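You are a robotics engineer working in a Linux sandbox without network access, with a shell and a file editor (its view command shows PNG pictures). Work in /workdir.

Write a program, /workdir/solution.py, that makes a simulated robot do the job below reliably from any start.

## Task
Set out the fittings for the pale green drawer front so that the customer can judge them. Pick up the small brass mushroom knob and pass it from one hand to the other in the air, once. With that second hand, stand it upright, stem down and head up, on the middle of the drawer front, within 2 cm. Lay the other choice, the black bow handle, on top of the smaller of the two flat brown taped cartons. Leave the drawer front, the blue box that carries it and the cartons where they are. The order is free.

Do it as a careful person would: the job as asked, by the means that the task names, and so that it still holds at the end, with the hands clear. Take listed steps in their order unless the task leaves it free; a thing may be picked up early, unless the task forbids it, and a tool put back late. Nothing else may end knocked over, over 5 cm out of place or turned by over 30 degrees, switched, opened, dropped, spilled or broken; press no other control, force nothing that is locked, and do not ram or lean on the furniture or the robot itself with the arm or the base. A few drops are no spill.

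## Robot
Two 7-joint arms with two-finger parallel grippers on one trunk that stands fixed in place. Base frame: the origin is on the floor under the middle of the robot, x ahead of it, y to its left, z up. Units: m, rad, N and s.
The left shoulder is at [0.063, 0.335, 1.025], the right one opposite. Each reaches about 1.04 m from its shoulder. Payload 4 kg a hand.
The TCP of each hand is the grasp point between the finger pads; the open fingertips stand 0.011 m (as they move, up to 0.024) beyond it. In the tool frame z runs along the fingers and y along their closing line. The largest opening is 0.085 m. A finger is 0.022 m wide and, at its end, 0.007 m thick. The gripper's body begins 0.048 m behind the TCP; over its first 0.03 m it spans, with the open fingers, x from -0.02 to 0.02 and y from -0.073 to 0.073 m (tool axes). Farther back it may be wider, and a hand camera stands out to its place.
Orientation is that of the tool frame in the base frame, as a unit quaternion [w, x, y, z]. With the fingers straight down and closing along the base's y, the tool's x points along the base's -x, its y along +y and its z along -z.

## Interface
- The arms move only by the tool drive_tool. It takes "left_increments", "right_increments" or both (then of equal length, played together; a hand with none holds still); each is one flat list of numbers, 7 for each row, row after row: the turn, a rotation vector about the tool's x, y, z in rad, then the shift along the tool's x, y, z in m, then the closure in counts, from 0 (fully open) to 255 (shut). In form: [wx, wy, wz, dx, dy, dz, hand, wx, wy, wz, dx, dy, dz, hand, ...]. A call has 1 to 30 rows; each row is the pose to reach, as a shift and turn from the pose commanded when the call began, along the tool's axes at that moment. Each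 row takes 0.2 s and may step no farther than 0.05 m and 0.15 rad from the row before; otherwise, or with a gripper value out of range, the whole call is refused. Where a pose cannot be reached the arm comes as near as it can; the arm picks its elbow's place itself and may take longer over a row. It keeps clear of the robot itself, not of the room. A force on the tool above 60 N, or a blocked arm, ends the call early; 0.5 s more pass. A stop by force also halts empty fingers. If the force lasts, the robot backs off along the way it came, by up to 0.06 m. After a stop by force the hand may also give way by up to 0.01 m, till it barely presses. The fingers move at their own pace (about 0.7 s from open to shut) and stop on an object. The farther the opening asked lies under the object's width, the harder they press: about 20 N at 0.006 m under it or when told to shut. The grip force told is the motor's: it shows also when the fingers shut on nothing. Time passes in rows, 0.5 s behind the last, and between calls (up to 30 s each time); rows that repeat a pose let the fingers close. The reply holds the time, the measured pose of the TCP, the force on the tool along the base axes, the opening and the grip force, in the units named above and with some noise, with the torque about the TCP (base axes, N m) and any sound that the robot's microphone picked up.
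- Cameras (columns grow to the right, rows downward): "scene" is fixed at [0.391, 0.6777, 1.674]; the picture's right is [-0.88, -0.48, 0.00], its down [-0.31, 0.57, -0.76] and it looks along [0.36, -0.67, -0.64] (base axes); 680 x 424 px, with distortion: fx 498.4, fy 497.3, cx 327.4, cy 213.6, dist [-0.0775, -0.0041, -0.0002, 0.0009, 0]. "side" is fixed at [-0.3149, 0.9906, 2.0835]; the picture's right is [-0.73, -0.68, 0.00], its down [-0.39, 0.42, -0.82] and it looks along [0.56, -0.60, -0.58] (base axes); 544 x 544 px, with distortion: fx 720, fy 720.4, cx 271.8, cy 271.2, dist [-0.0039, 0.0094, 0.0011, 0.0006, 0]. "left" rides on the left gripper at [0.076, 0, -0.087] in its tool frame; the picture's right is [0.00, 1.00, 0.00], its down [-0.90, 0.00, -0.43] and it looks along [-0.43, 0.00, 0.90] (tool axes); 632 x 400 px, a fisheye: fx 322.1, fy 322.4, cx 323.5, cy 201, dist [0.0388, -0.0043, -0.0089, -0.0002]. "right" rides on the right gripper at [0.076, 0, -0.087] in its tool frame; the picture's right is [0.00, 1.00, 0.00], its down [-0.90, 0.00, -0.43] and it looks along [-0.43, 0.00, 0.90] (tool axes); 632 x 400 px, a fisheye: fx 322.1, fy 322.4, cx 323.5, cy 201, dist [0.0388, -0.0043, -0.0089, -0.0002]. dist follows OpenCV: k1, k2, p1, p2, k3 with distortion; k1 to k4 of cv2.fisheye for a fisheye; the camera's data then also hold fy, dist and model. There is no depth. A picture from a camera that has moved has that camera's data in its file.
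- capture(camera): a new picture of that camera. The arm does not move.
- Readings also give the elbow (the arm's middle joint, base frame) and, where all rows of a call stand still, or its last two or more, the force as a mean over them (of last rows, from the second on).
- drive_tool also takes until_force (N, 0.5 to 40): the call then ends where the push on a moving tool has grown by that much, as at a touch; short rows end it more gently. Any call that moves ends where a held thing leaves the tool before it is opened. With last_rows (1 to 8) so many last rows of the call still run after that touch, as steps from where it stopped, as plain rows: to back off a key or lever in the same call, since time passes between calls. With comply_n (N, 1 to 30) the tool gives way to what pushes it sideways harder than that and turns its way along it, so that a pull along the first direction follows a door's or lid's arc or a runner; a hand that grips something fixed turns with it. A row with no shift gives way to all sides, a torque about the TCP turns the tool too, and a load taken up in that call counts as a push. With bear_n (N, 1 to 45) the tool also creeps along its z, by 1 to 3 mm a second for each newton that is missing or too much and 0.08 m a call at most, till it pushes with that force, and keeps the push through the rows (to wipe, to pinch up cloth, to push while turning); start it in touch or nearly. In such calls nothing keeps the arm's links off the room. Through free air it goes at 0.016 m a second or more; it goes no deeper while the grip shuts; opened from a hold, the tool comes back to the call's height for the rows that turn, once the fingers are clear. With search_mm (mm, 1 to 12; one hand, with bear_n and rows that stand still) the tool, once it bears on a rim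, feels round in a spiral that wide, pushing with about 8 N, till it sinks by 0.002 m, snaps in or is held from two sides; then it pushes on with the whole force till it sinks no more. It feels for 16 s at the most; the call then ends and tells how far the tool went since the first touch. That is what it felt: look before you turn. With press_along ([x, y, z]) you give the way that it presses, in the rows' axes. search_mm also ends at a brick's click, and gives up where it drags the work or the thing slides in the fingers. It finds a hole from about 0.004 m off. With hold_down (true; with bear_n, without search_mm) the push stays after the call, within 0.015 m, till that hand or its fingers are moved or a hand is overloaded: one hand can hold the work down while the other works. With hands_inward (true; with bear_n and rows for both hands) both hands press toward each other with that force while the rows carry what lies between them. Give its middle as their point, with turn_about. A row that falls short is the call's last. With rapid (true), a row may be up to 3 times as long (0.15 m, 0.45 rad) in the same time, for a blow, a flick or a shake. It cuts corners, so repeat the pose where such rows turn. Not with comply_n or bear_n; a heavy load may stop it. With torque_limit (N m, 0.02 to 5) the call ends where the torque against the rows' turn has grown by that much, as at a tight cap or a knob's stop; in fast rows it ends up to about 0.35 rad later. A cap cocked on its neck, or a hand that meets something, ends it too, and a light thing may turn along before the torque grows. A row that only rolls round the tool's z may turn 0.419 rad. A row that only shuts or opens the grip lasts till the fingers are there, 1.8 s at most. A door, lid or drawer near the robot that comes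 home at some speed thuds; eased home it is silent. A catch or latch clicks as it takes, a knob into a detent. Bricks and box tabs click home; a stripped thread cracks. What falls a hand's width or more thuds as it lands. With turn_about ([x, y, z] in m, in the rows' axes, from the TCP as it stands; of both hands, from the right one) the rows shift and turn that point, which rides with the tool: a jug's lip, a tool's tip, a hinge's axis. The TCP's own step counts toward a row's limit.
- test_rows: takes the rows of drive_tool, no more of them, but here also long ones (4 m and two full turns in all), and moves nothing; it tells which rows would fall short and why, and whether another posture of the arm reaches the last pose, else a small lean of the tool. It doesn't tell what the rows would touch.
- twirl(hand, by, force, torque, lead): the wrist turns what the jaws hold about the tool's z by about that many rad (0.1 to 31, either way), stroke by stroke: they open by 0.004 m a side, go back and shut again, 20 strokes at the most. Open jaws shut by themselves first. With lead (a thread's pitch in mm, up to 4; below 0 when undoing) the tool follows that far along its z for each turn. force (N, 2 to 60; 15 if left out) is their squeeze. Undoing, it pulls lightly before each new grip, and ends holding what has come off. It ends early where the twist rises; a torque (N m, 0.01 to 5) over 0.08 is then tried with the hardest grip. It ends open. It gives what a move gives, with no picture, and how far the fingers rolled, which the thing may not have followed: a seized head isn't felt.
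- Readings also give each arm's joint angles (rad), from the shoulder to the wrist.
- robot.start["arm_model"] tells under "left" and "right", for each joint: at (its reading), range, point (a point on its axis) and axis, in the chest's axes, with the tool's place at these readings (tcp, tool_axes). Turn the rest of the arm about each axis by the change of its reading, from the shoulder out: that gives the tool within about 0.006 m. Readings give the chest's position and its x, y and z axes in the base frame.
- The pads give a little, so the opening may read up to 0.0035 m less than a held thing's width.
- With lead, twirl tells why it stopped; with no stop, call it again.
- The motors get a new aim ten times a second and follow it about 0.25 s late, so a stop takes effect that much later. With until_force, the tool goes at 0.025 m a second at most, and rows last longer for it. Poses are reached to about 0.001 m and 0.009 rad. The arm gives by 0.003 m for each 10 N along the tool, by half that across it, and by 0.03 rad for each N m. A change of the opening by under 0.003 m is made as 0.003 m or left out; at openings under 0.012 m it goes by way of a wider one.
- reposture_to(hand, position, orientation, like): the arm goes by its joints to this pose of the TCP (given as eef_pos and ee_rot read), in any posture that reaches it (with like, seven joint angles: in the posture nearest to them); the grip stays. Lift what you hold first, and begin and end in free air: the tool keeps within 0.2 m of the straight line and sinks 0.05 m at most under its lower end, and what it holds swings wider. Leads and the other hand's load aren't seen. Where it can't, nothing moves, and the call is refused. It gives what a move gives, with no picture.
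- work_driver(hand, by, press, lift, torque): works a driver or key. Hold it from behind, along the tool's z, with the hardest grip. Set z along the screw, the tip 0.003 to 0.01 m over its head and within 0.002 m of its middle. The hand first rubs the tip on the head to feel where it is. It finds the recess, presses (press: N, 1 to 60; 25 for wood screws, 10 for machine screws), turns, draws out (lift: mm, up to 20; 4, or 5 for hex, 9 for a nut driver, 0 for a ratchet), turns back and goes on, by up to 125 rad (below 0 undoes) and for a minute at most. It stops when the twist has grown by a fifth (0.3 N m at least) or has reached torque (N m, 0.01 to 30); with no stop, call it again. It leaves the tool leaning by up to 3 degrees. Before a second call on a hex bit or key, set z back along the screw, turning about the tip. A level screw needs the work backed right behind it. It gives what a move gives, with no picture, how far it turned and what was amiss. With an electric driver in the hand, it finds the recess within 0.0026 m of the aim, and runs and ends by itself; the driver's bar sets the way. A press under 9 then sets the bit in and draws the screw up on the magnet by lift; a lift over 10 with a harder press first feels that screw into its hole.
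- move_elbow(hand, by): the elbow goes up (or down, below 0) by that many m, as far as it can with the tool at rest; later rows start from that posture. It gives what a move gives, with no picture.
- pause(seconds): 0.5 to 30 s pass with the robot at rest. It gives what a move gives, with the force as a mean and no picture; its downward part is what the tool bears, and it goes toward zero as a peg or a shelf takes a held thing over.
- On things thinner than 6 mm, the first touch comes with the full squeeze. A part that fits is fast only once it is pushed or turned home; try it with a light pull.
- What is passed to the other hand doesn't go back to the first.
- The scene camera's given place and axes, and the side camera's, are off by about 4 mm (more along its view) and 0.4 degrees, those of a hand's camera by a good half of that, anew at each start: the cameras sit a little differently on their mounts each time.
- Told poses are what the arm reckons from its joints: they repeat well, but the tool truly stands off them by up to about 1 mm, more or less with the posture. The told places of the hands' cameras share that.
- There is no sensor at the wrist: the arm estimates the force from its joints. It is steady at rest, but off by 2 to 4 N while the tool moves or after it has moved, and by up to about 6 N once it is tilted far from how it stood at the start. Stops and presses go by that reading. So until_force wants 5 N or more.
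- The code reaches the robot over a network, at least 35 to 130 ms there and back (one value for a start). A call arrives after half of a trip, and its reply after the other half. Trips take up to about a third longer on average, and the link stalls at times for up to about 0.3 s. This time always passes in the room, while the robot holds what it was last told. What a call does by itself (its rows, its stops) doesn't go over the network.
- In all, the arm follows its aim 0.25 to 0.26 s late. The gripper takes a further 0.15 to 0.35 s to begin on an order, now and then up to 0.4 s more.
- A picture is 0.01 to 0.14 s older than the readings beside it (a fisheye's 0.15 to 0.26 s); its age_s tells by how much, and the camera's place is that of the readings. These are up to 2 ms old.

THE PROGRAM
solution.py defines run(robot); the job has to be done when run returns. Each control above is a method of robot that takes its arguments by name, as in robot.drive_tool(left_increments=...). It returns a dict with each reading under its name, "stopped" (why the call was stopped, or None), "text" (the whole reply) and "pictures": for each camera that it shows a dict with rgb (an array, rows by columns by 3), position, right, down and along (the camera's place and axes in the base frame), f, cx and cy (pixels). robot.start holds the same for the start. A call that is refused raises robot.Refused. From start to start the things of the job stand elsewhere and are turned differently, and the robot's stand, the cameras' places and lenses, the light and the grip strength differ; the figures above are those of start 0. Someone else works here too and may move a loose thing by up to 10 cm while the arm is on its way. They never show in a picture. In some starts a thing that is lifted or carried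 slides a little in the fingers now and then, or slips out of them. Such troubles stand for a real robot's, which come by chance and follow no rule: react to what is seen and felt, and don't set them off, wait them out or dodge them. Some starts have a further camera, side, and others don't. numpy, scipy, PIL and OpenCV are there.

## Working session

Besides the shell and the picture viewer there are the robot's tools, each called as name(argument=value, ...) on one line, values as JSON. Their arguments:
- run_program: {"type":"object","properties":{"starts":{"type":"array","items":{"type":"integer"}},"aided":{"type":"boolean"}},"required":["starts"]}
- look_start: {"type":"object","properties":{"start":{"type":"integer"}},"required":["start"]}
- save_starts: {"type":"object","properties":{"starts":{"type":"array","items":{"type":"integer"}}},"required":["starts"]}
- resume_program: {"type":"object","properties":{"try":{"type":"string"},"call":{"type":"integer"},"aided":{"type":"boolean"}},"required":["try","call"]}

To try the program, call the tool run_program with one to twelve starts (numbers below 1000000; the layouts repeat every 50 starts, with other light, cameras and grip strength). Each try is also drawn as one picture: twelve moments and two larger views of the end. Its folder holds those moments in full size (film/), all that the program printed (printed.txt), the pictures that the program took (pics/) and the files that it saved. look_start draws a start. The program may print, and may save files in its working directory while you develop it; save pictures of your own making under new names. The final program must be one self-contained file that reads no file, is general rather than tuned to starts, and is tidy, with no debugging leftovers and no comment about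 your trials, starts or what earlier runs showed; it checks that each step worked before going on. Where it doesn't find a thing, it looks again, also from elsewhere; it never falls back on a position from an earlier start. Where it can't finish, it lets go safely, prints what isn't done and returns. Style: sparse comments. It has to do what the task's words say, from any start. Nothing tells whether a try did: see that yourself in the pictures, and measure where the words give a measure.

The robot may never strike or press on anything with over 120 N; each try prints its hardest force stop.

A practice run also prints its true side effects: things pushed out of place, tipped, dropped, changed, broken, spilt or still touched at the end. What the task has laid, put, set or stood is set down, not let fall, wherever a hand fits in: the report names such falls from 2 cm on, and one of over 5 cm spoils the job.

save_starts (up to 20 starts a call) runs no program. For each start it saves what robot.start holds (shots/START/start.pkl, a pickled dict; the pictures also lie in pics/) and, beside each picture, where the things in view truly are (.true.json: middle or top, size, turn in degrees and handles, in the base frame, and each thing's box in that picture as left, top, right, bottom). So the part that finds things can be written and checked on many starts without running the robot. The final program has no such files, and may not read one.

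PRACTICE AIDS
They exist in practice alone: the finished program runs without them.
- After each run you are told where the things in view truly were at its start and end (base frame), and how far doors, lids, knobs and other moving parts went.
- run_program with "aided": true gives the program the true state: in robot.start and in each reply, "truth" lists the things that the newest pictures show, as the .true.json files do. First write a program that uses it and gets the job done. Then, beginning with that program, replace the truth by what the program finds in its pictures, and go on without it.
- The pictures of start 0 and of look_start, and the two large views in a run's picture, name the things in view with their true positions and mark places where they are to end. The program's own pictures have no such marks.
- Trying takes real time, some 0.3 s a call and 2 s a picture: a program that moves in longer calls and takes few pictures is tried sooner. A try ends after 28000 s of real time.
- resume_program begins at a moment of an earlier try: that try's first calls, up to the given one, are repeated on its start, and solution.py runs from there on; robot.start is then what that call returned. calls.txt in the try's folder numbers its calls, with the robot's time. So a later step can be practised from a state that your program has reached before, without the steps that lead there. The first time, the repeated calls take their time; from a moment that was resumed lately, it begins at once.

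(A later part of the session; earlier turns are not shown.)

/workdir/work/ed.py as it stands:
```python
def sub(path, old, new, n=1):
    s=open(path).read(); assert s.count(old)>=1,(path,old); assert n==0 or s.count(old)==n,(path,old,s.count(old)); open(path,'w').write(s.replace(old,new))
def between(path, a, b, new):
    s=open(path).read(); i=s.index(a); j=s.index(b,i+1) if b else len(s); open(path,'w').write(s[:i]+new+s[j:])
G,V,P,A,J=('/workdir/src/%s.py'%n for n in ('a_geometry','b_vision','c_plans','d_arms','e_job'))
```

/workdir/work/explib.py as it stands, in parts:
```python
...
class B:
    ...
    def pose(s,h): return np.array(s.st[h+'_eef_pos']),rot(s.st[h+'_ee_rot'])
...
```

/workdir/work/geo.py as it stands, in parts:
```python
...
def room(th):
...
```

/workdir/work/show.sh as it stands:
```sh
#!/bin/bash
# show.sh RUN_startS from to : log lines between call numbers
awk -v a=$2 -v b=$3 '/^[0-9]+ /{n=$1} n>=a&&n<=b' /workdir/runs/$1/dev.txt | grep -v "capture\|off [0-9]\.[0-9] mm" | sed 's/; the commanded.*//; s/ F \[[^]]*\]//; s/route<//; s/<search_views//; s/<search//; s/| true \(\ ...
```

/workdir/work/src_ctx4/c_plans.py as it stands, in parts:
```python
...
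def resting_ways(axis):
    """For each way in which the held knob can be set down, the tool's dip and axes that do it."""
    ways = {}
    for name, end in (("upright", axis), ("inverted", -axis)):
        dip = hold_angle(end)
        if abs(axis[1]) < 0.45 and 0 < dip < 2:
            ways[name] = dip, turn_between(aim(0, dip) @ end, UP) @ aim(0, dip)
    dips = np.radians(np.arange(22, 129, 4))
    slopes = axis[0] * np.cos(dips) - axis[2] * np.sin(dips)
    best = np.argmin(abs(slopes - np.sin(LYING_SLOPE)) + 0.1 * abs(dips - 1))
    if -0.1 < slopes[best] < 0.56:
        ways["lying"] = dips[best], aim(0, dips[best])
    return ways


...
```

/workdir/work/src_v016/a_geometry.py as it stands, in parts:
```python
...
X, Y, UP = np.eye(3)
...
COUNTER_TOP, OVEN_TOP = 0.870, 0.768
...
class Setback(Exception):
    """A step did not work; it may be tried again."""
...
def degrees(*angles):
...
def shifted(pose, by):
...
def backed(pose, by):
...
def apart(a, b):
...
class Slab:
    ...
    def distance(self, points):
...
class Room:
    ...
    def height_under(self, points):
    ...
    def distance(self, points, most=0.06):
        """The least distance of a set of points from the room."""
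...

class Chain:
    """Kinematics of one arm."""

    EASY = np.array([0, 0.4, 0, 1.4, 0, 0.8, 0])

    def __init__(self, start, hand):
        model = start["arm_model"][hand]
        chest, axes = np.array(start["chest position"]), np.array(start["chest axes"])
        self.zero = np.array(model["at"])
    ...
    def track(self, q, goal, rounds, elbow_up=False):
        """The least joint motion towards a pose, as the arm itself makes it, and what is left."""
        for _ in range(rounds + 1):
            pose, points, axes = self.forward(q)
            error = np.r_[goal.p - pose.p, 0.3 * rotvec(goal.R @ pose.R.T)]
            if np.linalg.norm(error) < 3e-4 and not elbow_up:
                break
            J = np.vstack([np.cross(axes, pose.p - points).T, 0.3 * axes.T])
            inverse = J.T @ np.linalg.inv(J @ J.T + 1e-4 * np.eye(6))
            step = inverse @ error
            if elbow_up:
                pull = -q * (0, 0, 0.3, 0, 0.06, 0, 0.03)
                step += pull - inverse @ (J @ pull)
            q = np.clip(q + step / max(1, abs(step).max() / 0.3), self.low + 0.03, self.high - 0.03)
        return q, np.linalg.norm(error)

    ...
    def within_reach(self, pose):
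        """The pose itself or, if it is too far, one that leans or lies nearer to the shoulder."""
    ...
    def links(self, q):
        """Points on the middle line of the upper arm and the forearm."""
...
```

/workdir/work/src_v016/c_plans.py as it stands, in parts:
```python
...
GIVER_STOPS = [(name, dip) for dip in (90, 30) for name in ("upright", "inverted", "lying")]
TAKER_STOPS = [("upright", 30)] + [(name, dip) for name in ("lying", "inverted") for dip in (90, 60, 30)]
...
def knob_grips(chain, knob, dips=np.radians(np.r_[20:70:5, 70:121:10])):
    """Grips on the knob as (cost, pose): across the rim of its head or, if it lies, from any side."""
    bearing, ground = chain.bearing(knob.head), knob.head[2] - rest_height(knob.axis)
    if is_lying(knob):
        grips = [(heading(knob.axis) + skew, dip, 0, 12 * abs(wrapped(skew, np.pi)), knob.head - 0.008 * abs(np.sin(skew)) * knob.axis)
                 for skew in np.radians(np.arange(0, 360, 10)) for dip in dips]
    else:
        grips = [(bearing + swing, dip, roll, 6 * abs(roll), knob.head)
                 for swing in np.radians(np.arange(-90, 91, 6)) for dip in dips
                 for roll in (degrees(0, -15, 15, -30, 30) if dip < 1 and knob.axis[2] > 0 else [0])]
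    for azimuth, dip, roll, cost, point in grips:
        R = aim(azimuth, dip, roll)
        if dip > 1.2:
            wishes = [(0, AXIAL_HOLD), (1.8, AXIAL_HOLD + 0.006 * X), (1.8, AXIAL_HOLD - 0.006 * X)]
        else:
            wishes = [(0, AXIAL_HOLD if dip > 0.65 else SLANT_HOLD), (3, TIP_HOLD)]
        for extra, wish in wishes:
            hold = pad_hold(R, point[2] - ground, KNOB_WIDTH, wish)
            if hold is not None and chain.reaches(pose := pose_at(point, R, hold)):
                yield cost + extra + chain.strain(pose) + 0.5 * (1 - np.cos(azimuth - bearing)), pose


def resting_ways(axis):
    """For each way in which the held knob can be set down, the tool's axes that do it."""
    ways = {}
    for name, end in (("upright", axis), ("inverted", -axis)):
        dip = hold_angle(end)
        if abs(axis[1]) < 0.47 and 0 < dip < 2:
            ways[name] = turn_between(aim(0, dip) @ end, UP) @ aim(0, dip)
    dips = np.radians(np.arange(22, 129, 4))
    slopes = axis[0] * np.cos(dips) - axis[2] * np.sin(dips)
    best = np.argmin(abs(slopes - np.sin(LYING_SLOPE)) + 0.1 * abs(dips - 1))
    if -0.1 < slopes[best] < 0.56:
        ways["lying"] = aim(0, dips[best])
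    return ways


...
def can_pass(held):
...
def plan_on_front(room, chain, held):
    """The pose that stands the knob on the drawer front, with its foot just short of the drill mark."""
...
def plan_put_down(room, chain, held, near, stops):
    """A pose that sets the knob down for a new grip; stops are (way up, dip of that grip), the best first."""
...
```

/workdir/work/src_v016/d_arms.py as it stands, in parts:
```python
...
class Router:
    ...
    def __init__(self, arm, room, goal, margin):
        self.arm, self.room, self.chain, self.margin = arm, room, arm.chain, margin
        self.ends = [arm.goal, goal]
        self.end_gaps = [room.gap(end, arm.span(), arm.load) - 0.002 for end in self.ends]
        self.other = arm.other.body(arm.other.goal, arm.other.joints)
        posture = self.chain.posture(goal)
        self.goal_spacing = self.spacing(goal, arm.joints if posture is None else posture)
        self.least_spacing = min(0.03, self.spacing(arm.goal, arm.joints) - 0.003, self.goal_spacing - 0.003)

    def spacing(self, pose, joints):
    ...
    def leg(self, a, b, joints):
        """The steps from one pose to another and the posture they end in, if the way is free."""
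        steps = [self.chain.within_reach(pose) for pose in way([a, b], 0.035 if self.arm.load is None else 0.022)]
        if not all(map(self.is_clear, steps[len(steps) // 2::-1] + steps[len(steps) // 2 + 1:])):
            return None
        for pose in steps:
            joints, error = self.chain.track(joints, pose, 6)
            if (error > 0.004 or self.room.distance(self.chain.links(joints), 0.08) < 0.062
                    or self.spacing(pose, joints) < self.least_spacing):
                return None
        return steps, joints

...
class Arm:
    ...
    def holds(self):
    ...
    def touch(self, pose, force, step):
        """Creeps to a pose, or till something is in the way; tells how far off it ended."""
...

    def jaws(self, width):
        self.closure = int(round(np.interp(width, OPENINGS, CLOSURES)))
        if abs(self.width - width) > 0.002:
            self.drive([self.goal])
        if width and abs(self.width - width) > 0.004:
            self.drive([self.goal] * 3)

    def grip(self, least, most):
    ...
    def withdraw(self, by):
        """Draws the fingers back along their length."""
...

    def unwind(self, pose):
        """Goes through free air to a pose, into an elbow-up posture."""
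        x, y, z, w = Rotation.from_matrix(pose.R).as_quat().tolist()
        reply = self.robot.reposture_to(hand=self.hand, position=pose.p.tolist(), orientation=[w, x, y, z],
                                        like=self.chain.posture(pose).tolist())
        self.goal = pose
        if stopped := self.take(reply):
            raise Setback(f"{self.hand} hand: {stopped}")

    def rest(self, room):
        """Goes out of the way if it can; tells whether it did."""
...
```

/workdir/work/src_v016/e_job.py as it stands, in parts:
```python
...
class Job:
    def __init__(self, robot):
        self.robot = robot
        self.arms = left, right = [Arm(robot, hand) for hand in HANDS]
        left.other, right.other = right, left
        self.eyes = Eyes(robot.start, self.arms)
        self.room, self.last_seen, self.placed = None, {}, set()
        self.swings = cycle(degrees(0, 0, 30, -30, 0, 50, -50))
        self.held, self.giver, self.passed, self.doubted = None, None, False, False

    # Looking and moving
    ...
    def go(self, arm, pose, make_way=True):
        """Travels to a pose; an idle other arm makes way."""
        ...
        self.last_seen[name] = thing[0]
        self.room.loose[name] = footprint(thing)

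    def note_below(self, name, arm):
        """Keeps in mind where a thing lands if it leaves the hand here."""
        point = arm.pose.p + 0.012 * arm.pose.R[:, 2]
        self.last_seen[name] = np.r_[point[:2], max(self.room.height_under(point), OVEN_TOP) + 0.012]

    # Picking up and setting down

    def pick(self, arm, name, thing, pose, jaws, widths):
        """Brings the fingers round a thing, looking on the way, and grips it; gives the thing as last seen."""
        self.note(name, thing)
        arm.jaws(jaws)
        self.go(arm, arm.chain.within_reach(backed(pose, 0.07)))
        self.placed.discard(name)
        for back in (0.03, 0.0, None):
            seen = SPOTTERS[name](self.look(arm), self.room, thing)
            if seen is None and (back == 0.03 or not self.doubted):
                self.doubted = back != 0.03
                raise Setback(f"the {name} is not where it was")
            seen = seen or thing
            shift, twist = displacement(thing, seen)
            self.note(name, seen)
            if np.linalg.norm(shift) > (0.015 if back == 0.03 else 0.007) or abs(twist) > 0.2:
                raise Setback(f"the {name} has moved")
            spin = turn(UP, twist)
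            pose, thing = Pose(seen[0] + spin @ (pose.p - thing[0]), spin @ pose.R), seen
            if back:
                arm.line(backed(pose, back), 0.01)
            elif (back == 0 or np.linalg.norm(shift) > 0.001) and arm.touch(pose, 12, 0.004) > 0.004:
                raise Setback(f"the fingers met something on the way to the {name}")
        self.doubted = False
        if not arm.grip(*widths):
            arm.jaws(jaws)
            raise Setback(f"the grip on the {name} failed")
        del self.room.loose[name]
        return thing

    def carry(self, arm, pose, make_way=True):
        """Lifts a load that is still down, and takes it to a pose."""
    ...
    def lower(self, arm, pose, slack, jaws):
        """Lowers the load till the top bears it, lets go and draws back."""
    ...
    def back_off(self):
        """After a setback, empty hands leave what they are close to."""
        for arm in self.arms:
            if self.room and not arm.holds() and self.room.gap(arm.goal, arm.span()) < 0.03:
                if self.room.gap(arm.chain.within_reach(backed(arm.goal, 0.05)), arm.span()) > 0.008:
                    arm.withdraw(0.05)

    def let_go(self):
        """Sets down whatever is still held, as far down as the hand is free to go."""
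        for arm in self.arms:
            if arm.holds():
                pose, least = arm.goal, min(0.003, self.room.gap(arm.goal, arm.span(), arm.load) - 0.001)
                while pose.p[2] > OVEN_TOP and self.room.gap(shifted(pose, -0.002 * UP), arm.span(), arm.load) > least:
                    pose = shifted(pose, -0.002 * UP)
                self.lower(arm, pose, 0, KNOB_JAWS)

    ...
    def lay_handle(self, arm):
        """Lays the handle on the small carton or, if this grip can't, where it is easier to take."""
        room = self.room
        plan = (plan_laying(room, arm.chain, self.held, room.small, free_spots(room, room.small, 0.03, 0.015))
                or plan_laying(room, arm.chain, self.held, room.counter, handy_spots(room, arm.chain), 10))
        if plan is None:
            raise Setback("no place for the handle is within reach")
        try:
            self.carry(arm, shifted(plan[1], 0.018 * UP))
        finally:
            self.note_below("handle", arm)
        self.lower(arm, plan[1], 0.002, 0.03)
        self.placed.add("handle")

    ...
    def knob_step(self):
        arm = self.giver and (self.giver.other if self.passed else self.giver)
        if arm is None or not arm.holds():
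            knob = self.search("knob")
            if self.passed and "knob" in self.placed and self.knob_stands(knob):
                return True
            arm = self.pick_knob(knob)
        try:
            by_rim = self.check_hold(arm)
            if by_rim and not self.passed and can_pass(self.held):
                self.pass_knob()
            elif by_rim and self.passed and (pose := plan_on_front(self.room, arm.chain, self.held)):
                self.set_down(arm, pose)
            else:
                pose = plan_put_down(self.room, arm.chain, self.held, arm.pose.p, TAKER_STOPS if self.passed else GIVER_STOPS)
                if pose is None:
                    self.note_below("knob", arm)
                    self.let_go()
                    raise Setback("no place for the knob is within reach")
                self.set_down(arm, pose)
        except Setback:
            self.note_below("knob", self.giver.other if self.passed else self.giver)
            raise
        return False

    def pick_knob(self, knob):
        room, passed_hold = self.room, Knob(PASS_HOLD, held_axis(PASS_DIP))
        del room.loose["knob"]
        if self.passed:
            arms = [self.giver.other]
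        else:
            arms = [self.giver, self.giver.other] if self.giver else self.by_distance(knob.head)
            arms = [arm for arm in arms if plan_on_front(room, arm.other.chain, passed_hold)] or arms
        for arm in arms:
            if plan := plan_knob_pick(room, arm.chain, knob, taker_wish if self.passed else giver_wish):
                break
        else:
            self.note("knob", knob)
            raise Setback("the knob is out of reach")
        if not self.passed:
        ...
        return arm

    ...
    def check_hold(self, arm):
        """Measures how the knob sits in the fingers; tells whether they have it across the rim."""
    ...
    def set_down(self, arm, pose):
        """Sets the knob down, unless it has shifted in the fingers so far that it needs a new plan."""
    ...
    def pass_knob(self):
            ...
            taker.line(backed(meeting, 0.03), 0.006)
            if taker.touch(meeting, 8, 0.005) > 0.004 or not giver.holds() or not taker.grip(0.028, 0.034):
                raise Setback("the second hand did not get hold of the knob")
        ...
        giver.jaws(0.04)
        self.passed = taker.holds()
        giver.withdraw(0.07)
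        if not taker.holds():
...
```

```bash
cd /workdir/work; python3 - <<'E'
from ed import *
sub(G,'''            inverse = J.T @ np.linalg.inv(J @ J.T + 1e-4 * np.eye(6))
            step = inverse @ error
''','''            inverse = damped_inverse(J)
            pinned = np.where(inverse @ error > 0, q >= self.high - 0.03, q <= self.low + 0.03)
            if pinned.any():
                inverse = damped_inverse(J * ~pinned)
            step = inverse @ error
''')
sub(G,'''class Chain:''','''def damped_inverse(J):
    return J.T @ np.linalg.inv(J @ J.T + 1e-4 * np.eye(6))


class Chain:''')
sub(A,'''            if (error > 0.004 or self.room''','''            if (error > 0.004 or abs(joints).max() > self.most_twist or self.room''')
sub(A,'''            if (error > 0.004 or abs(joints).max() > self.most_twist or self.room.distance(self.chain.links(joints), 0.08) < 0.062
                    or self.spacing(pose, joints) < self.least_spacing):''','''            if (error > 0.004 or abs(joints).max() > self.most_twist or self.spacing(pose, joints) < self.least_spacing
                    or self.room.distance(self.chain.links(joints), 0.08) < 0.062):''')
sub(A,'''        self.ends = [arm.goal, goal]
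''','''        self.ends = [arm.goal, goal]
        self.most_twist = np.pi if arm.load is None else max(3.0, abs(arm.joints).max() + 0.01)
''')
sub(A,'''    def jaws(self, width):''','''    def reach(self, pose, force):
        """Creeps to a pose and makes up for what the arm stands off it; tells whether it got there."""
        if self.touch(pose, force, 0.004) > 0.005:
            return False
        error = np.maximum(pose.p - self.pose.p, (-1, -1, -0.001))
        if np.linalg.norm(error) > 0.0012:
            self.touch(shifted(self.goal, error), force, 0.004)
        return apart(self.pose, pose)[0] < 0.004

    def jaws(self, width):''')
sub(A,'''    def unwind(self, pose):''','''    def is_wound_up(self):
        return abs(self.joints[::2]).max() > 2.15

    def unwind(self, pose):''')
sub(P,"degrees(0, -15, 15, -30, 30) if dip < 1","degrees(0, -11, 11, -22, 22) if dip < 1")
sub(P,"abs(axis[1]) < 0.47","abs(axis[1]) < 0.45")
sub(J,'''        self.go(arm, arm.chain.within_reach(backed(pose, 0.07)))
        self.placed.discard(name)
''','''        near = arm.chain.within_reach(backed(pose, 0.07))
        self.go(arm, near)
        if arm.is_wound_up() and arm.rest(self.room):
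            self.go(arm, near)
        self.placed.discard(name)
''')
sub(J,"and arm.touch(pose, 12, 0.004) > 0.004:","and not arm.reach(pose, 12):")
sub(J,"if taker.touch(meeting, 8, 0.005) > 0.004 or not giver.holds() or not taker.grip(0.028, 0.034):","if not (taker.reach(meeting, 8) and giver.holds() and taker.grip(0.028, 0.034)):")
between(J,"    def note_below(","    # Picking up",'''    def note_release(self):
        """Keeps in mind where the load lands that leaves the hand here."""
        if self.carried:
            (name, arm), self.carried = self.carried, None
            point = arm.pose.p + 0.012 * arm.pose.R[:, 2]
            self.last_seen[name] = np.r_[point[:2], max(self.room.height_under(point), OVEN_TOP) + 0.012]

''')
sub(J,'''        self.held, self.giver, self.passed, self.doubted = None, None, False, False
''','''        self.carried, self.held, self.doubted = None, None, False
        self.giver, self.passed = None, False
''')
sub(J,'''        del self.room.loose[name]
        return thing
''','''        del self.room.loose[name]
        self.carried = name, arm
        return thing
''')
sub(J,'''        arm.jaws(jaws)
        arm.withdraw(0.07)
''','''        self.note_release()
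        arm.jaws(jaws)
        arm.withdraw(0.07)
''')
sub(J,'''        """After a setback, empty hands leave what they are close to."""
''','''        """After a setback, empty hands leave what they are close to."""
        if not any(arm.holds() for arm in self.arms):
            self.note_release()
''')
sub(J,'''        try:
            self.carry(arm, shifted(plan[1], 0.018 * UP))
        finally:
            self.note_below("handle", arm)
''','''        self.carry(arm, shifted(plan[1], 0.018 * UP))
''')
between(J,"        try:\n            by_rim = self.check_hold(arm)","    def pick_knob(",'''        by_rim = self.check_hold(arm)
        if by_rim and not self.passed and can_pass(self.held):
            self.pass_knob()
        elif by_rim and self.passed and (pose := plan_on_front(self.room, arm.chain, self.held)):
            self.set_down(arm, pose)
        elif pose := plan_put_down(self.room, arm.chain, self.held, arm.pose.p, TAKER_STOPS if self.passed else GIVER_STOPS):
            self.set_down(arm, pose)
        else:
            self.let_go()
            raise Setback("no place for the knob is within reach")
        return False

''')
sub(J,'''        self.note_below("knob", arm)
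        self.lower(''','''        self.lower(''')
sub(J,'''        self.passed = taker.holds()
''','''        self.passed, self.carried = taker.holds(), ("knob", taker)
''')
E
grep -n "note_below" ../src/*.py; cd ..; work/build.sh dev; sed -n '/def knob_step/,/def pick_knob/p' src/e_job.py
```

```text
1748 solution.py
    def knob_step(self):
        arm = self.giver and (self.giver.other if self.passed else self.giver)
        if arm is None or not arm.holds():
            knob = self.search("knob")
            if self.passed and "knob" in self.placed and self.knob_stands(knob):
                return True
            arm = self.pick_knob(knob)
        by_rim = self.check_hold(arm)
        if by_rim and not self.passed and can_pass(self.held):
            self.pass_knob()
        elif by_rim and self.passed and (pose := plan_on_front(self.room, arm.chain, self.held)):
            self.set_down(arm, pose)
        elif pose := plan_put_down(self.room, arm.chain, self.held, arm.pose.p, TAKER_STOPS if self.passed else GIVER_STOPS):
            self.set_down(arm, pose)
        else:
            self.let_go()
            raise Setback("no place for the knob is within reach")
        return False

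    def pick_knob(self, knob):
```

run_program(starts=[13,15,16,17,18,19,20,22,23,26,27,28], aided=true)

```text
start 13: the program ran to its end; ended at 190 s after 94 calls; force stops 0; side effects: none; picture: runs/017_start13/film.png
truly, at the start (base frame, m): brass knob middle [0.784, 0.285, 0.988], turned 6.0 degrees; drawer front middle [0.82, 0.08, 1.058], turned 0.0 degrees; bow handle middle [0.676, -0.547, 0.876], turned 72.0 degrees; runner kit carton middle [0.858, 0.097, 0.947], turned -90.0 degrees
truly, at the end (base frame, m): brass knob middle [0.812, 0.076, 1.08], turned -29.0 degrees; drawer front middle [0.82, 0.08, 1.058], turned 0.0 degrees; bow handle middle [0.864, -0.103, 0.981], turned -163.0 degrees; runner kit carton middle [0.858, 0.097, 0.947], turned -90.0 degrees
truly, parts that move: lunch box lid turns from 0 (shut) to 105 (open) degrees: -0 at the start, -0 to -0 on the way, -0 at the end; oven mode dial turns from 0 (shut) to 120 (open) degrees: 0 at the start, 0 to 0 on the way, 0 at the end
['Done.']

start 15: the program ran to its end; ended at 202 s after 106 calls; force stops 0; side effects: none; picture: runs/017_start15/film.png
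truly, at the start (base frame, m): brass knob middle [0.796, 0.333, 0.988], turned -171.0 degrees; drawer front middle [0.77, 0.08, 1.058], turned 0.0 degrees; bow handle middle [0.693, -0.642, 0.876], turned 6.0 degrees; runner kit carton middle [0.808, 0.097, 0.947], turned -90.0 degrees
truly, at the end (base frame, m): brass knob middle [0.762, 0.076, 1.08], turned 145.0 degrees; drawer front middle [0.769, 0.08, 1.058], turned 0.0 degrees; bow handle middle [0.804, -0.112, 0.981], turned 16.0 degrees; runner kit carton middle [0.808, 0.097, 0.947], turned -90.0 degrees
truly, parts that move: lunch box lid turns from 0 (shut) to 105 (open) degrees: -0 at the start, -0 to -0 on the way, -0 at the end
['Setback: the handle is not where it was', 'Done.']

start 16: the program ran to its end; ended at 191 s after 94 calls; force stops 0; side effects: none; picture: runs/017_start16/film.png
truly, at the start (base frame, m): brass knob middle [0.856, 0.488, 0.988], turned -25.0 degrees; drawer front middle [0.77, 0.28, 1.058], turned 0.0 degrees; bow handle middle [0.511, -0.58, 0.876], turned 165.0 degrees; runner kit carton middle [0.808, 0.297, 0.947], turned -90.0 degrees
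truly, at the end (base frame, m): brass knob middle [0.763, 0.274, 1.08], turned -71.0 degrees; drawer front middle [0.77, 0.28, 1.058], turned 0.0 degrees; bow handle middle [0.813, 0.103, 0.981], turned -159.0 degrees; runner kit carton middle [0.808, 0.297, 0.947], turned -90.0 degrees; lunch box lid middle [0.787, 0.28, 1.042], turned to -0.0 degrees (shut 0.0, open 105.0)
truly, parts that move: lunch box lid turns from 0 (shut) to 105 (open) degrees: -0 at the start, -0 to -0 on the way, -0 at the end; hood filter flap turns from 0 (shut) to 70 (open) degrees: 0 at the start, 0 to 0 on the way, 0 at the end
['Done.']

start 17: the program ran to its end; ended at 181 s after 93 calls; force stops 0; side effects: none; picture: runs/017_start17/film.png
truly, at the start (base frame, m): brass knob middle [0.968, 0.243, 0.988], turned -46.0 degrees; drawer front middle [0.82, 0.03, 1.058], turned 0.0 degrees; bow handle middle [0.66, -0.563, 0.876], turned -3.0 degrees; runner kit carton middle [0.858, 0.047, 0.947], turned -90.0 degrees
truly, at the end (base frame, m): brass knob middle [0.814, 0.027, 1.08], turned -48.0 degrees; drawer front middle [0.82, 0.03, 1.058], turned 0.0 degrees; bow handle middle [0.851, -0.154, 0.981], turned 12.0 degrees; runner kit carton middle [0.858, 0.047, 0.947], turned -89.0 degrees
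truly, parts that move: lunch box lid turns from 0 (shut) to 105 (open) degrees: -0 at the start, -0 to -0 on the way, -0 at the end; oven mode dial turns from 0 (shut) to 120 (open) degrees: 0 at the start, 0 to 0 on the way, 0 at the end
['Done.']

start 18: the program ran to its end; ended at 223 s after 114 calls; force stops 0; side effects: none; picture: runs/017_start18/film.png
truly, at the start (base frame, m): brass knob middle [0.839, 0.24, 0.988], turned 100.0 degrees; drawer front middle [0.87, 0.08, 1.058], turned 0.0 degrees; bow handle middle [0.616, -0.609, 0.876], turned 112.0 degrees; runner kit carton middle [0.908, 0.097, 0.947], turned -90.0 degrees
truly, at the end (base frame, m): brass knob middle [0.861, 0.078, 1.08], turned 80.0 degrees; drawer front middle [0.87, 0.08, 1.058], turned 0.0 degrees; bow handle middle [0.91, -0.103, 0.981], turned -164.0 degrees; runner kit carton middle [0.908, 0.097, 0.947], turned -89.0 degrees
truly, parts that move: lunch box lid turns from 0 (shut) to 105 (open) degrees: -0 at the start, -0 to -0 on the way, -0 at the end; oven mode dial turns from 0 (shut) to 120 (open) degrees: 0 at the start, 0 to 0 on the way, 0 at the end; hood filter flap turns from 0 (shut) to 70 (open) degrees: 0 at the start, 0 to 0 on the way, 0 at the end
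['Setback: right hand: stopped in row 6 (right hand): the h', 'Done.']

start 19: the program ran to its end; ended at 212 s after 108 calls; force stops 0; side effects: none; picture: runs/017_start19/film.png
truly, at the start (base frame, m): brass knob middle [0.847, 0.225, 0.988], turned -115.0 degrees; drawer front middle [0.82, 0.08, 1.058], turned 0.0 degrees; bow handle middle [0.486, -0.597, 0.876], turned -43.0 degrees; runner kit carton middle [0.858, 0.097, 0.947], turned -90.0 degrees
truly, at the end (base frame, m): brass knob middle [0.813, 0.076, 1.08], turned -114.0 degrees; drawer front middle [0.82, 0.08, 1.058], turned 0.0 degrees; bow handle middle [0.862, -0.11, 0.981], turned 15.0 degrees; runner kit carton middle [0.858, 0.097, 0.947], turned -90.0 degrees
truly, parts that move: lunch box lid turns from 0 (shut) to 105 (open) degrees: -0 at the start, -0 to -0 on the way, -0 at the end; oven mode dial turns from 0 (shut) to 120 (open) degrees: 0 at the start, 0 to 0 on the way, 0 at the end
['Setback: the handle is not where it was', 'Done.']

start 20: the program ran to its end; ended at 187 s after 97 calls; force stops 0; side effects: none; picture: runs/017_start20/film.png
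truly, at the start (base frame, m): brass knob middle [0.93, 0.357, 0.988], turned 110.0 degrees; drawer front middle [0.82, 0.18, 1.058], turned 0.0 degrees; bow handle middle [0.489, -0.602, 0.876], turned 68.0 degrees; runner kit carton middle [0.858, 0.197, 0.947], turned -90.0 degrees
truly, at the end (base frame, m): brass knob middle [0.81, 0.177, 1.08], turned 74.0 degrees; drawer front middle [0.82, 0.18, 1.058], turned 0.0 degrees; bow handle middle [0.858, 0.0, 0.981], turned -167.0 degrees; runner kit carton middle [0.858, 0.197, 0.947], turned -90.0 degrees
truly, parts that move: lunch box lid turns from 0 (shut) to 105 (open) degrees: -0 at the start, -0 to -0 on the way, -0 at the end; oven mode dial turns from 0 (shut) to 120 (open) degrees: 0 at the start, 0 to 0 on the way, 0 at the end; oven temperature dial turns from 0 (shut) to 270 (open) degrees: 0 at the start, 0 to 0 on the way, 0 at the end; hood filter flap turns from 0 (shut) to 70 (open) degrees: 0 at the start, 0 to 0 on the way, 0 at the end
['Done.']

start 22: the program ran to its end; ended at 180 s after 94 calls; force stops 0; side effects: none; picture: runs/017_start22/film.png
truly, at the start (base frame, m): brass knob middle [0.805, 0.34, 0.988], turned 105.0 degrees; drawer front middle [0.82, 0.18, 1.058], turned 0.0 degrees; bow handle middle [0.914, -0.366, 0.876], turned -156.0 degrees; runner kit carton middle [0.858, 0.197, 0.947], turned -90.0 degrees
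truly, at the end (base frame, m): brass knob middle [0.815, 0.175, 1.08], turned 86.0 degrees; drawer front middle [0.82, 0.18, 1.058], turned 0.0 degrees; bow handle middle [0.862, -0.003, 0.981], turned -167.0 degrees; runner kit carton middle [0.858, 0.197, 0.947], turned -90.0 degrees
truly, parts that move: lunch box lid turns from 0 (shut) to 105 (open) degrees: -0 at the start, -0 to -0 on the way, -0 at the end; oven mode dial turns from 0 (shut) to 120 (open) degrees: 0 at the start, 0 to 0 on the way, 0 at the end; oven temperature dial turns from 0 (shut) to 270 (open) degrees: 0 at the start, 0 to 0 on the way, 0 at the end
['Done.']

start 23: the program ran to its end; ended at 331 s after 82 calls; force stops 0; side effects: front knob tipped; picture: runs/017_start23/film.png
truly, at the start (base frame, m): brass knob middle [0.776, 0.51, 0.988], turned -10.0 degrees; drawer front middle [0.82, 0.33, 1.058], turned 0.0 degrees; bow handle middle [0.775, -0.466, 0.876], turned -128.0 degrees; runner kit carton middle [0.858, 0.347, 0.947], turned -90.0 degrees
truly, at the end (base frame, m): brass knob middle [0.798, 0.333, 1.08], turned -38.0 degrees; drawer front middle [0.82, 0.33, 1.058], turned 0.0 degrees; bow handle middle [0.775, -0.466, 0.876], turned -128.0 degrees; runner kit carton middle [0.858, 0.347, 0.947], turned -90.0 degrees
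truly, parts that move: lunch box lid turns from 0 (shut) to 105 (open) degrees: -0 at the start, -0 to -0 on the way, -0 at the end; oven mode dial turns from 0 (shut) to 120 (open) degrees: 0 at the start, 0 to 0 on the way, 0 at the end; oven temperature dial turns from 0 (shut) to 270 (open) degrees: 0 at the start, 0 to 0 on the way, 0 at the end
['Setback: right hand: no free way', 'Setback: right hand: no free way', 'Setback: right hand: no free way', 'Setback: right hand: no free way', 'Setback: right hand: no free way', 'Setback: right hand: no free way', 'Setback: right hand: no free way', 'Setback: right hand: no free way', 'Setback: right hand: no free way', 'Setback: right hand: no free way', 'Setback: right hand: no free way', 'Not done: the handle does not lie on the small carton; th']

start 26: the program ran to its end; ended at 191 s after 93 calls; force stops 0; side effects: none; picture: runs/017_start26/film.png
truly, at the start (base frame, m): brass knob middle [0.912, 0.305, 0.988], turned -148.0 degrees; drawer front middle [0.82, 0.03, 1.058], turned 0.0 degrees; bow handle middle [0.494, -0.323, 0.876], turned 68.0 degrees; runner kit carton middle [0.858, 0.047, 0.947], turned -90.0 degrees
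truly, at the end (base frame, m): brass knob middle [0.812, 0.026, 1.08], turned 179.0 degrees; drawer front middle [0.82, 0.03, 1.058], turned 0.0 degrees; bow handle middle [0.864, -0.163, 0.981], turned 11.0 degrees; runner kit carton middle [0.858, 0.047, 0.947], turned -90.0 degrees
truly, parts that move: lunch box lid turns from 0 (shut) to 105 (open) degrees: -0 at the start, -0 to -0 on the way, -0 at the end; oven mode dial turns from 0 (shut) to 120 (open) degrees: 0 at the start, 0 to 0 on the way, 0 at the end
['Done.']

start 27: the program ran to its end; ended at 188 s after 95 calls; force stops 0; side effects: none; picture: runs/017_start27/film.png
truly, at the start (base frame, m): brass knob middle [0.911, 0.31, 0.988], turned 23.0 degrees; drawer front middle [0.77, 0.08, 1.058], turned 0.0 degrees; bow handle middle [0.579, -0.445, 0.876], turned 159.0 degrees; runner kit carton middle [0.808, 0.097, 0.947], turned -90.0 degrees
truly, at the end (base frame, m): brass knob middle [0.763, 0.079, 1.08], turned -8.0 degrees; drawer front middle [0.77, 0.08, 1.058], turned 0.0 degrees; bow handle middle [0.809, -0.106, 0.981], turned -172.0 degrees; runner kit carton middle [0.808, 0.097, 0.947], turned -90.0 degrees
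truly, parts that move: lunch box lid turns from 0 (shut) to 105 (open) degrees: -0 at the start, -0 to -0 on the way, -0 at the end
['Done.']

start 28: the program ran to its end; ended at 192 s after 97 calls; force stops 0; side effects: none; picture: runs/017_start28/film.png
truly, at the start (base frame, m): brass knob middle [0.847, 0.406, 0.988], turned -123.0 degrees; drawer front middle [0.82, 0.13, 1.058], turned 0.0 degrees; bow handle middle [0.616, -0.602, 0.876], turned 68.0 degrees; runner kit carton middle [0.858, 0.147, 0.947], turned -90.0 degrees
truly, at the end (base frame, m): brass knob middle [0.814, 0.124, 1.08], turned -162.0 degrees; drawer front middle [0.82, 0.13, 1.058], turned 0.0 degrees; bow handle middle [0.864, -0.052, 0.981], turned -170.0 degrees; runner kit carton middle [0.858, 0.147, 0.947], turned -90.0 degrees
truly, parts that move: lunch box lid turns from 0 (shut) to 105 (open) degrees: -0 at the start, -0 to -0 on the way, -0 at the end; oven mode dial turns from 0 (shut) to 120 (open) degrees: 0 at the start, 0 to 0 on the way, 0 at the end
['Done.']
```

```bash
cd /workdir; work/dig.sh 017
```

```text
== 017_start13 94 t190
10 spot_handle err 5.7 1.7 0. 
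== 017_start15 106 t202
19 spot_handle guess None  [[0.02 1.  ]]; 19 Setback: the handle is not where it was
== 017_start16 94 t191
9 spot_knob err 1.3 5.5 0. ; 11 spot_handle err 0.9 3.6 0. 
== 017_start17 93 t181
10 spot_handle err -1.4  8.5  0. 
== 017_start18 114 t223
26 slip R route<go<carry [0.672, -0.496, 0.941]
== 017_start19 108 t212
12 spot_handle err 1.  4.6 0. ; 19 spot_handle err  8.8 49.1  0. ; 21 spot_handle guess None  [[0.24 0.84]]; 21 Setback: the handle is not where it was; 54 spot_held_knob err 0.8 0.2 3.6; 57 spot_held_knob err 1.1 0.5 3.7
== 017_start20 97 t187
9 spot_knob err 13.6  4.2 -0.5; 12 spot_handle err  16.5 -14.6   0. ; 48 spot_held_knob err 0.2 1.  5.9
== 017_start22 94 t180

== 017_start23 82 t331
16 NO ROUTE right 0.011 spacing 0.693 t2.4; 19 STOP stopped in row 12 (right hand): the arm was blocked; the commande; 19 Setback: right hand: stopped in row 12 (right hand): the arm was blocked; the commanded; 19 NO ROUTE right 0.011 spacing 0.608 t0.7; 19 NO ROUTE right 0.011 spacing 0.531 t0.6; 19 Setback: right hand: no free way; 19 NO ROUTE right 0.011 spacing 0.608 t0.7; 19 NO ROUTE right 0.011 spacing 0.531 t0.6; 19 Setback: right hand: no free way; 19 NO ROUTE right 0.011 spacing 0.631 t0.7; 19 NO ROUTE right 0.011 spacing 0.531 t0.7; 19 Setback: right hand: no free way; 19 NO ROUTE right 0.011 spacing 0.501 t0.8; 19 NO ROUTE right 0.011 spacing 0.531 t0.6; 19 Setback: right hand: no free way; 19 NO ROUTE right 0.011 spacing 0.608 t0.7; 19 NO ROUTE right 0.011 spacing 0.531 t0.7; 19 Setback: right hand: no free way; 19 NO ROUTE right 0.011 spacing 0.631 t0.7; 19 NO ROUTE right 0.011 spacing 0.531 t0.6; 19 Setback: right hand: no free way; 19 NO ROUTE right 0.011 spacing 0.455 t0.8; 19 NO ROUTE right 0.011 spacing 0.531 t0.6; 19 Setback: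 right hand: no free way; 19 NO ROUTE right 0.011 spacing 0.608 t0.7; 19 NO ROUTE right 0.011 spacing 0.531 t0.7; 19 Setback: right hand: no free way; 19 NO ROUTE right 0.011 spacing 0.608 t0.7; 19 NO ROUTE right 0.011 spacing 0.531 t0.6; 19 Setback: right hand: no free way; 19 NO ROUTE right 0.011 spacing 0.631 t0.8; 19 NO ROUTE right 0.011 spacing 0.531 t0.7; 19 Setback: right hand: no free way; 19 NO ROUTE right 0.011 spacing 0.501 t
== 017_start26 93 t191
9 spot_knob err 3.8 1.6 0. ; 10 spot_handle err  5.3 -2.9  0. 
== 017_start27 95 t188
10 spot_handle err -3.9 -0.7  0. ; 44 spot_held_knob err  0.6 -0.4  4.5
== 017_start28 97 t192
12 spot_handle err 20.7 17.6  0. 
```

```bash
cd /workdir; work/show.sh 017_start23 10 22 | cut -c1-260 | head -120; wc -l src/*.py
```

```text
   spot_handle  None T[0.775, -0.466, 0.876] tilt 0 yaw -128.0 [[0.55 1.  ]]
   spot_handle  at [ 0.775 -0.466  0.876] yaw -128 | err [-0.2  0.5  0. ] T[0.775, -0.466, 0.876] tilt 0 yaw -128.0 [[1.49 1.  ]]
12 t26 L rest<go 6 [0.472, 0.398, 1.305] q [-0.1, -0.4, 0.0, 1.8, -0.0, 0.7, 0.0] w85.2   cpu 1.7
13 t28 R go<look_at 6 [0.617, -0.418, 1.225] q [-0.2, 0.1, -0.0, 1.4, -0.0, 0.9, 0.0] w85.2   
14 t31 R go<look_at 8 [0.649, -0.438, 0.991] q [-0.2, 0.4, 0.0, 1.8, -0.0, 0.3, 0.0] w85.2   
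   spot_handle  at [ 0.774 -0.466  0.876] yaw -128 | err [-0.6  0.1  0. ] T[0.775, -0.466, 0.876] tilt 0 yaw -128.0 [[1.42 1.  ]]
16 t34 R jaws<pick 1 [0.649, -0.438, 0.991] q [-0.2, 0.4, 0.0, 1.8, -0.0, 0.3, 0.0] w41.6   
   NO ROUTE right 0.03 spacing 0.693 t2.7
   NO ROUTE right 0.011 spacing 0.693 t2.4
17 t42 R rest<go 12 [0.478, -0.396, 1.305] q [-0.2, -0.4, -0.0, 1.8, -0.0, 0.7, 0.1] w41.6   cpu 5.3
18 t44 R go<pick 6 [0.617, -0.417, 1.225] q [-0.2, 0.1, -0.0, 1.4, -0.0, 0.9, 0.0] w41.6   
19 t48 R go<pick 12 [0.67, -0.465, 0.953] q [-1.2, 1.0, -1.2, 2.0, -0.5, -0.3, 1.4] w41.6 STOP stopped in row 12 (right hand): the arm was blocked
!! Setback: right hand: stopped in row 12 (right hand): the arm was blocked
   NO ROUTE right 0.03 spacing 0.608 t0.7
   NO ROUTE right 0.011 spacing 0.608 t0.7
   NO ROUTE right 0.03 spacing 0.531 t0.7
   NO ROUTE right 0.011 spacing 0.531 t0.6
!! Setback: right hand: no free way
   NO ROUTE right 0.03 spacing 0.608 t0.7
   NO ROUTE right 0.011 spacing 0.608 t0.7
   NO ROUTE right 0.03 spacing 0.531 t0.6
   NO ROUTE right 0.011 spacing 0.531 t0.6
!! Setback: right hand: no free way
   NO ROUTE right 0.03 spacing 0.631 t0.7
   NO ROUTE right 0.011 spacing 0.631 t0.7
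   NO ROUTE right 0.03 spacing 0.531 t0.6
   NO ROUTE right 0.011 spacing 0.531 t0.7
!! Setback: right hand: no free way
   NO ROUTE right 0.03 spacing 0.501 t0.8
   NO ROUTE right 0.011 spacing 0.501 t0.8
   NO ROUTE right 0.03 spacing 0.531 t0.6
   NO ROUTE right 0.011 spacing 0.531 t0.6
!! Setback: right hand: no free way
   NO ROUTE right 0.03 spacing 0.608 t0.7
   NO ROUTE right 0.011 spacing 0.608 t0.7
   NO ROUTE right 0.03 spacing 0.531 t0.6
   NO ROUTE right 0.011 spacing 0.531 t0.7
!! Setback: right hand: no free way
   NO ROUTE right 0.03 spacing 0.631 t0.7
   NO ROUTE right 0.011 spacing 0.631 t0.7
   NO ROUTE right 0.03 spacing 0.531 t0.6
   NO ROUTE right 0.011 spacing 0.531 t0.6
!! Setback: right hand: no free way
   NO ROUTE right 0.03 spacing 0.455 t0.8
   NO ROUTE right 0.011 spacing 0.455 t0.8
   NO ROUTE right 0.03 spacing 0.531 t0.6
   NO ROUTE right 0.011 spacing 0.531 t0.6
!! Setback: right hand: no free way
   NO ROUTE right 0.03 spacing 0.608 t0.7
   NO ROUTE right 0.011 spacing 0.608 t0.7
   NO ROUTE right 0.03 spacing 0.531 t0.7
   NO ROUTE right 0.011 spacing 0.531 t0.7
!! Setback: right hand: no free way
   NO ROUTE right 0.03 spacing 0.608 t0.7
   NO ROUTE right 0.011 spacing 0.608 t0.7
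   NO ROUTE right 0.03 spacing 0.531 t0.6
   NO ROUTE right 0.011 spacing 0.531 t0.6
!! Setback: right hand: no free way
   NO ROUTE right 0.03 spacing 0.631 t0.8
   NO ROUTE right 0.011 spacing 0.631 t0.8
   NO ROUTE right 0.03 spacing 0.531 t0.7
   NO ROUTE right 0.011 spacing 0.531 t0.7
!! Setback: right hand: no free way
   NO ROUTE right 0.03 spacing 0.501 t0.8
   NO ROUTE right 0.011 spacing 0.501 t0.8
   NO ROUTE right 0.03 spacing 0.531 t0.7
   NO ROUTE right 0.011 spacing 0.531 t0.7
!! Setback: right hand: no free way
   NO ROUTE right 0.03 spacing 0.531 t0.7
   NO ROUTE right 0.011 spacing 0.531 t0.7
21 t81 L go<look_at 6 [0.611, 0.418, 1.224] q [-0.1, 0.1, 0.1, 1.4, -0.0, 0.9, 0.0] w85.2   cpu 33.9
22 t83 L go<look_at 6 [0.644, 0.476, 1.095] q [-0.2, 0.2, 0.1, 1.8, -0.1, 0.3, 0.1] w85.2   
  416 src/a_geometry.py
  361 src/b_vision.py
  309 src/c_plans.py
  224 src/d_arms.py
  360 src/e_job.py
 1670 total
```

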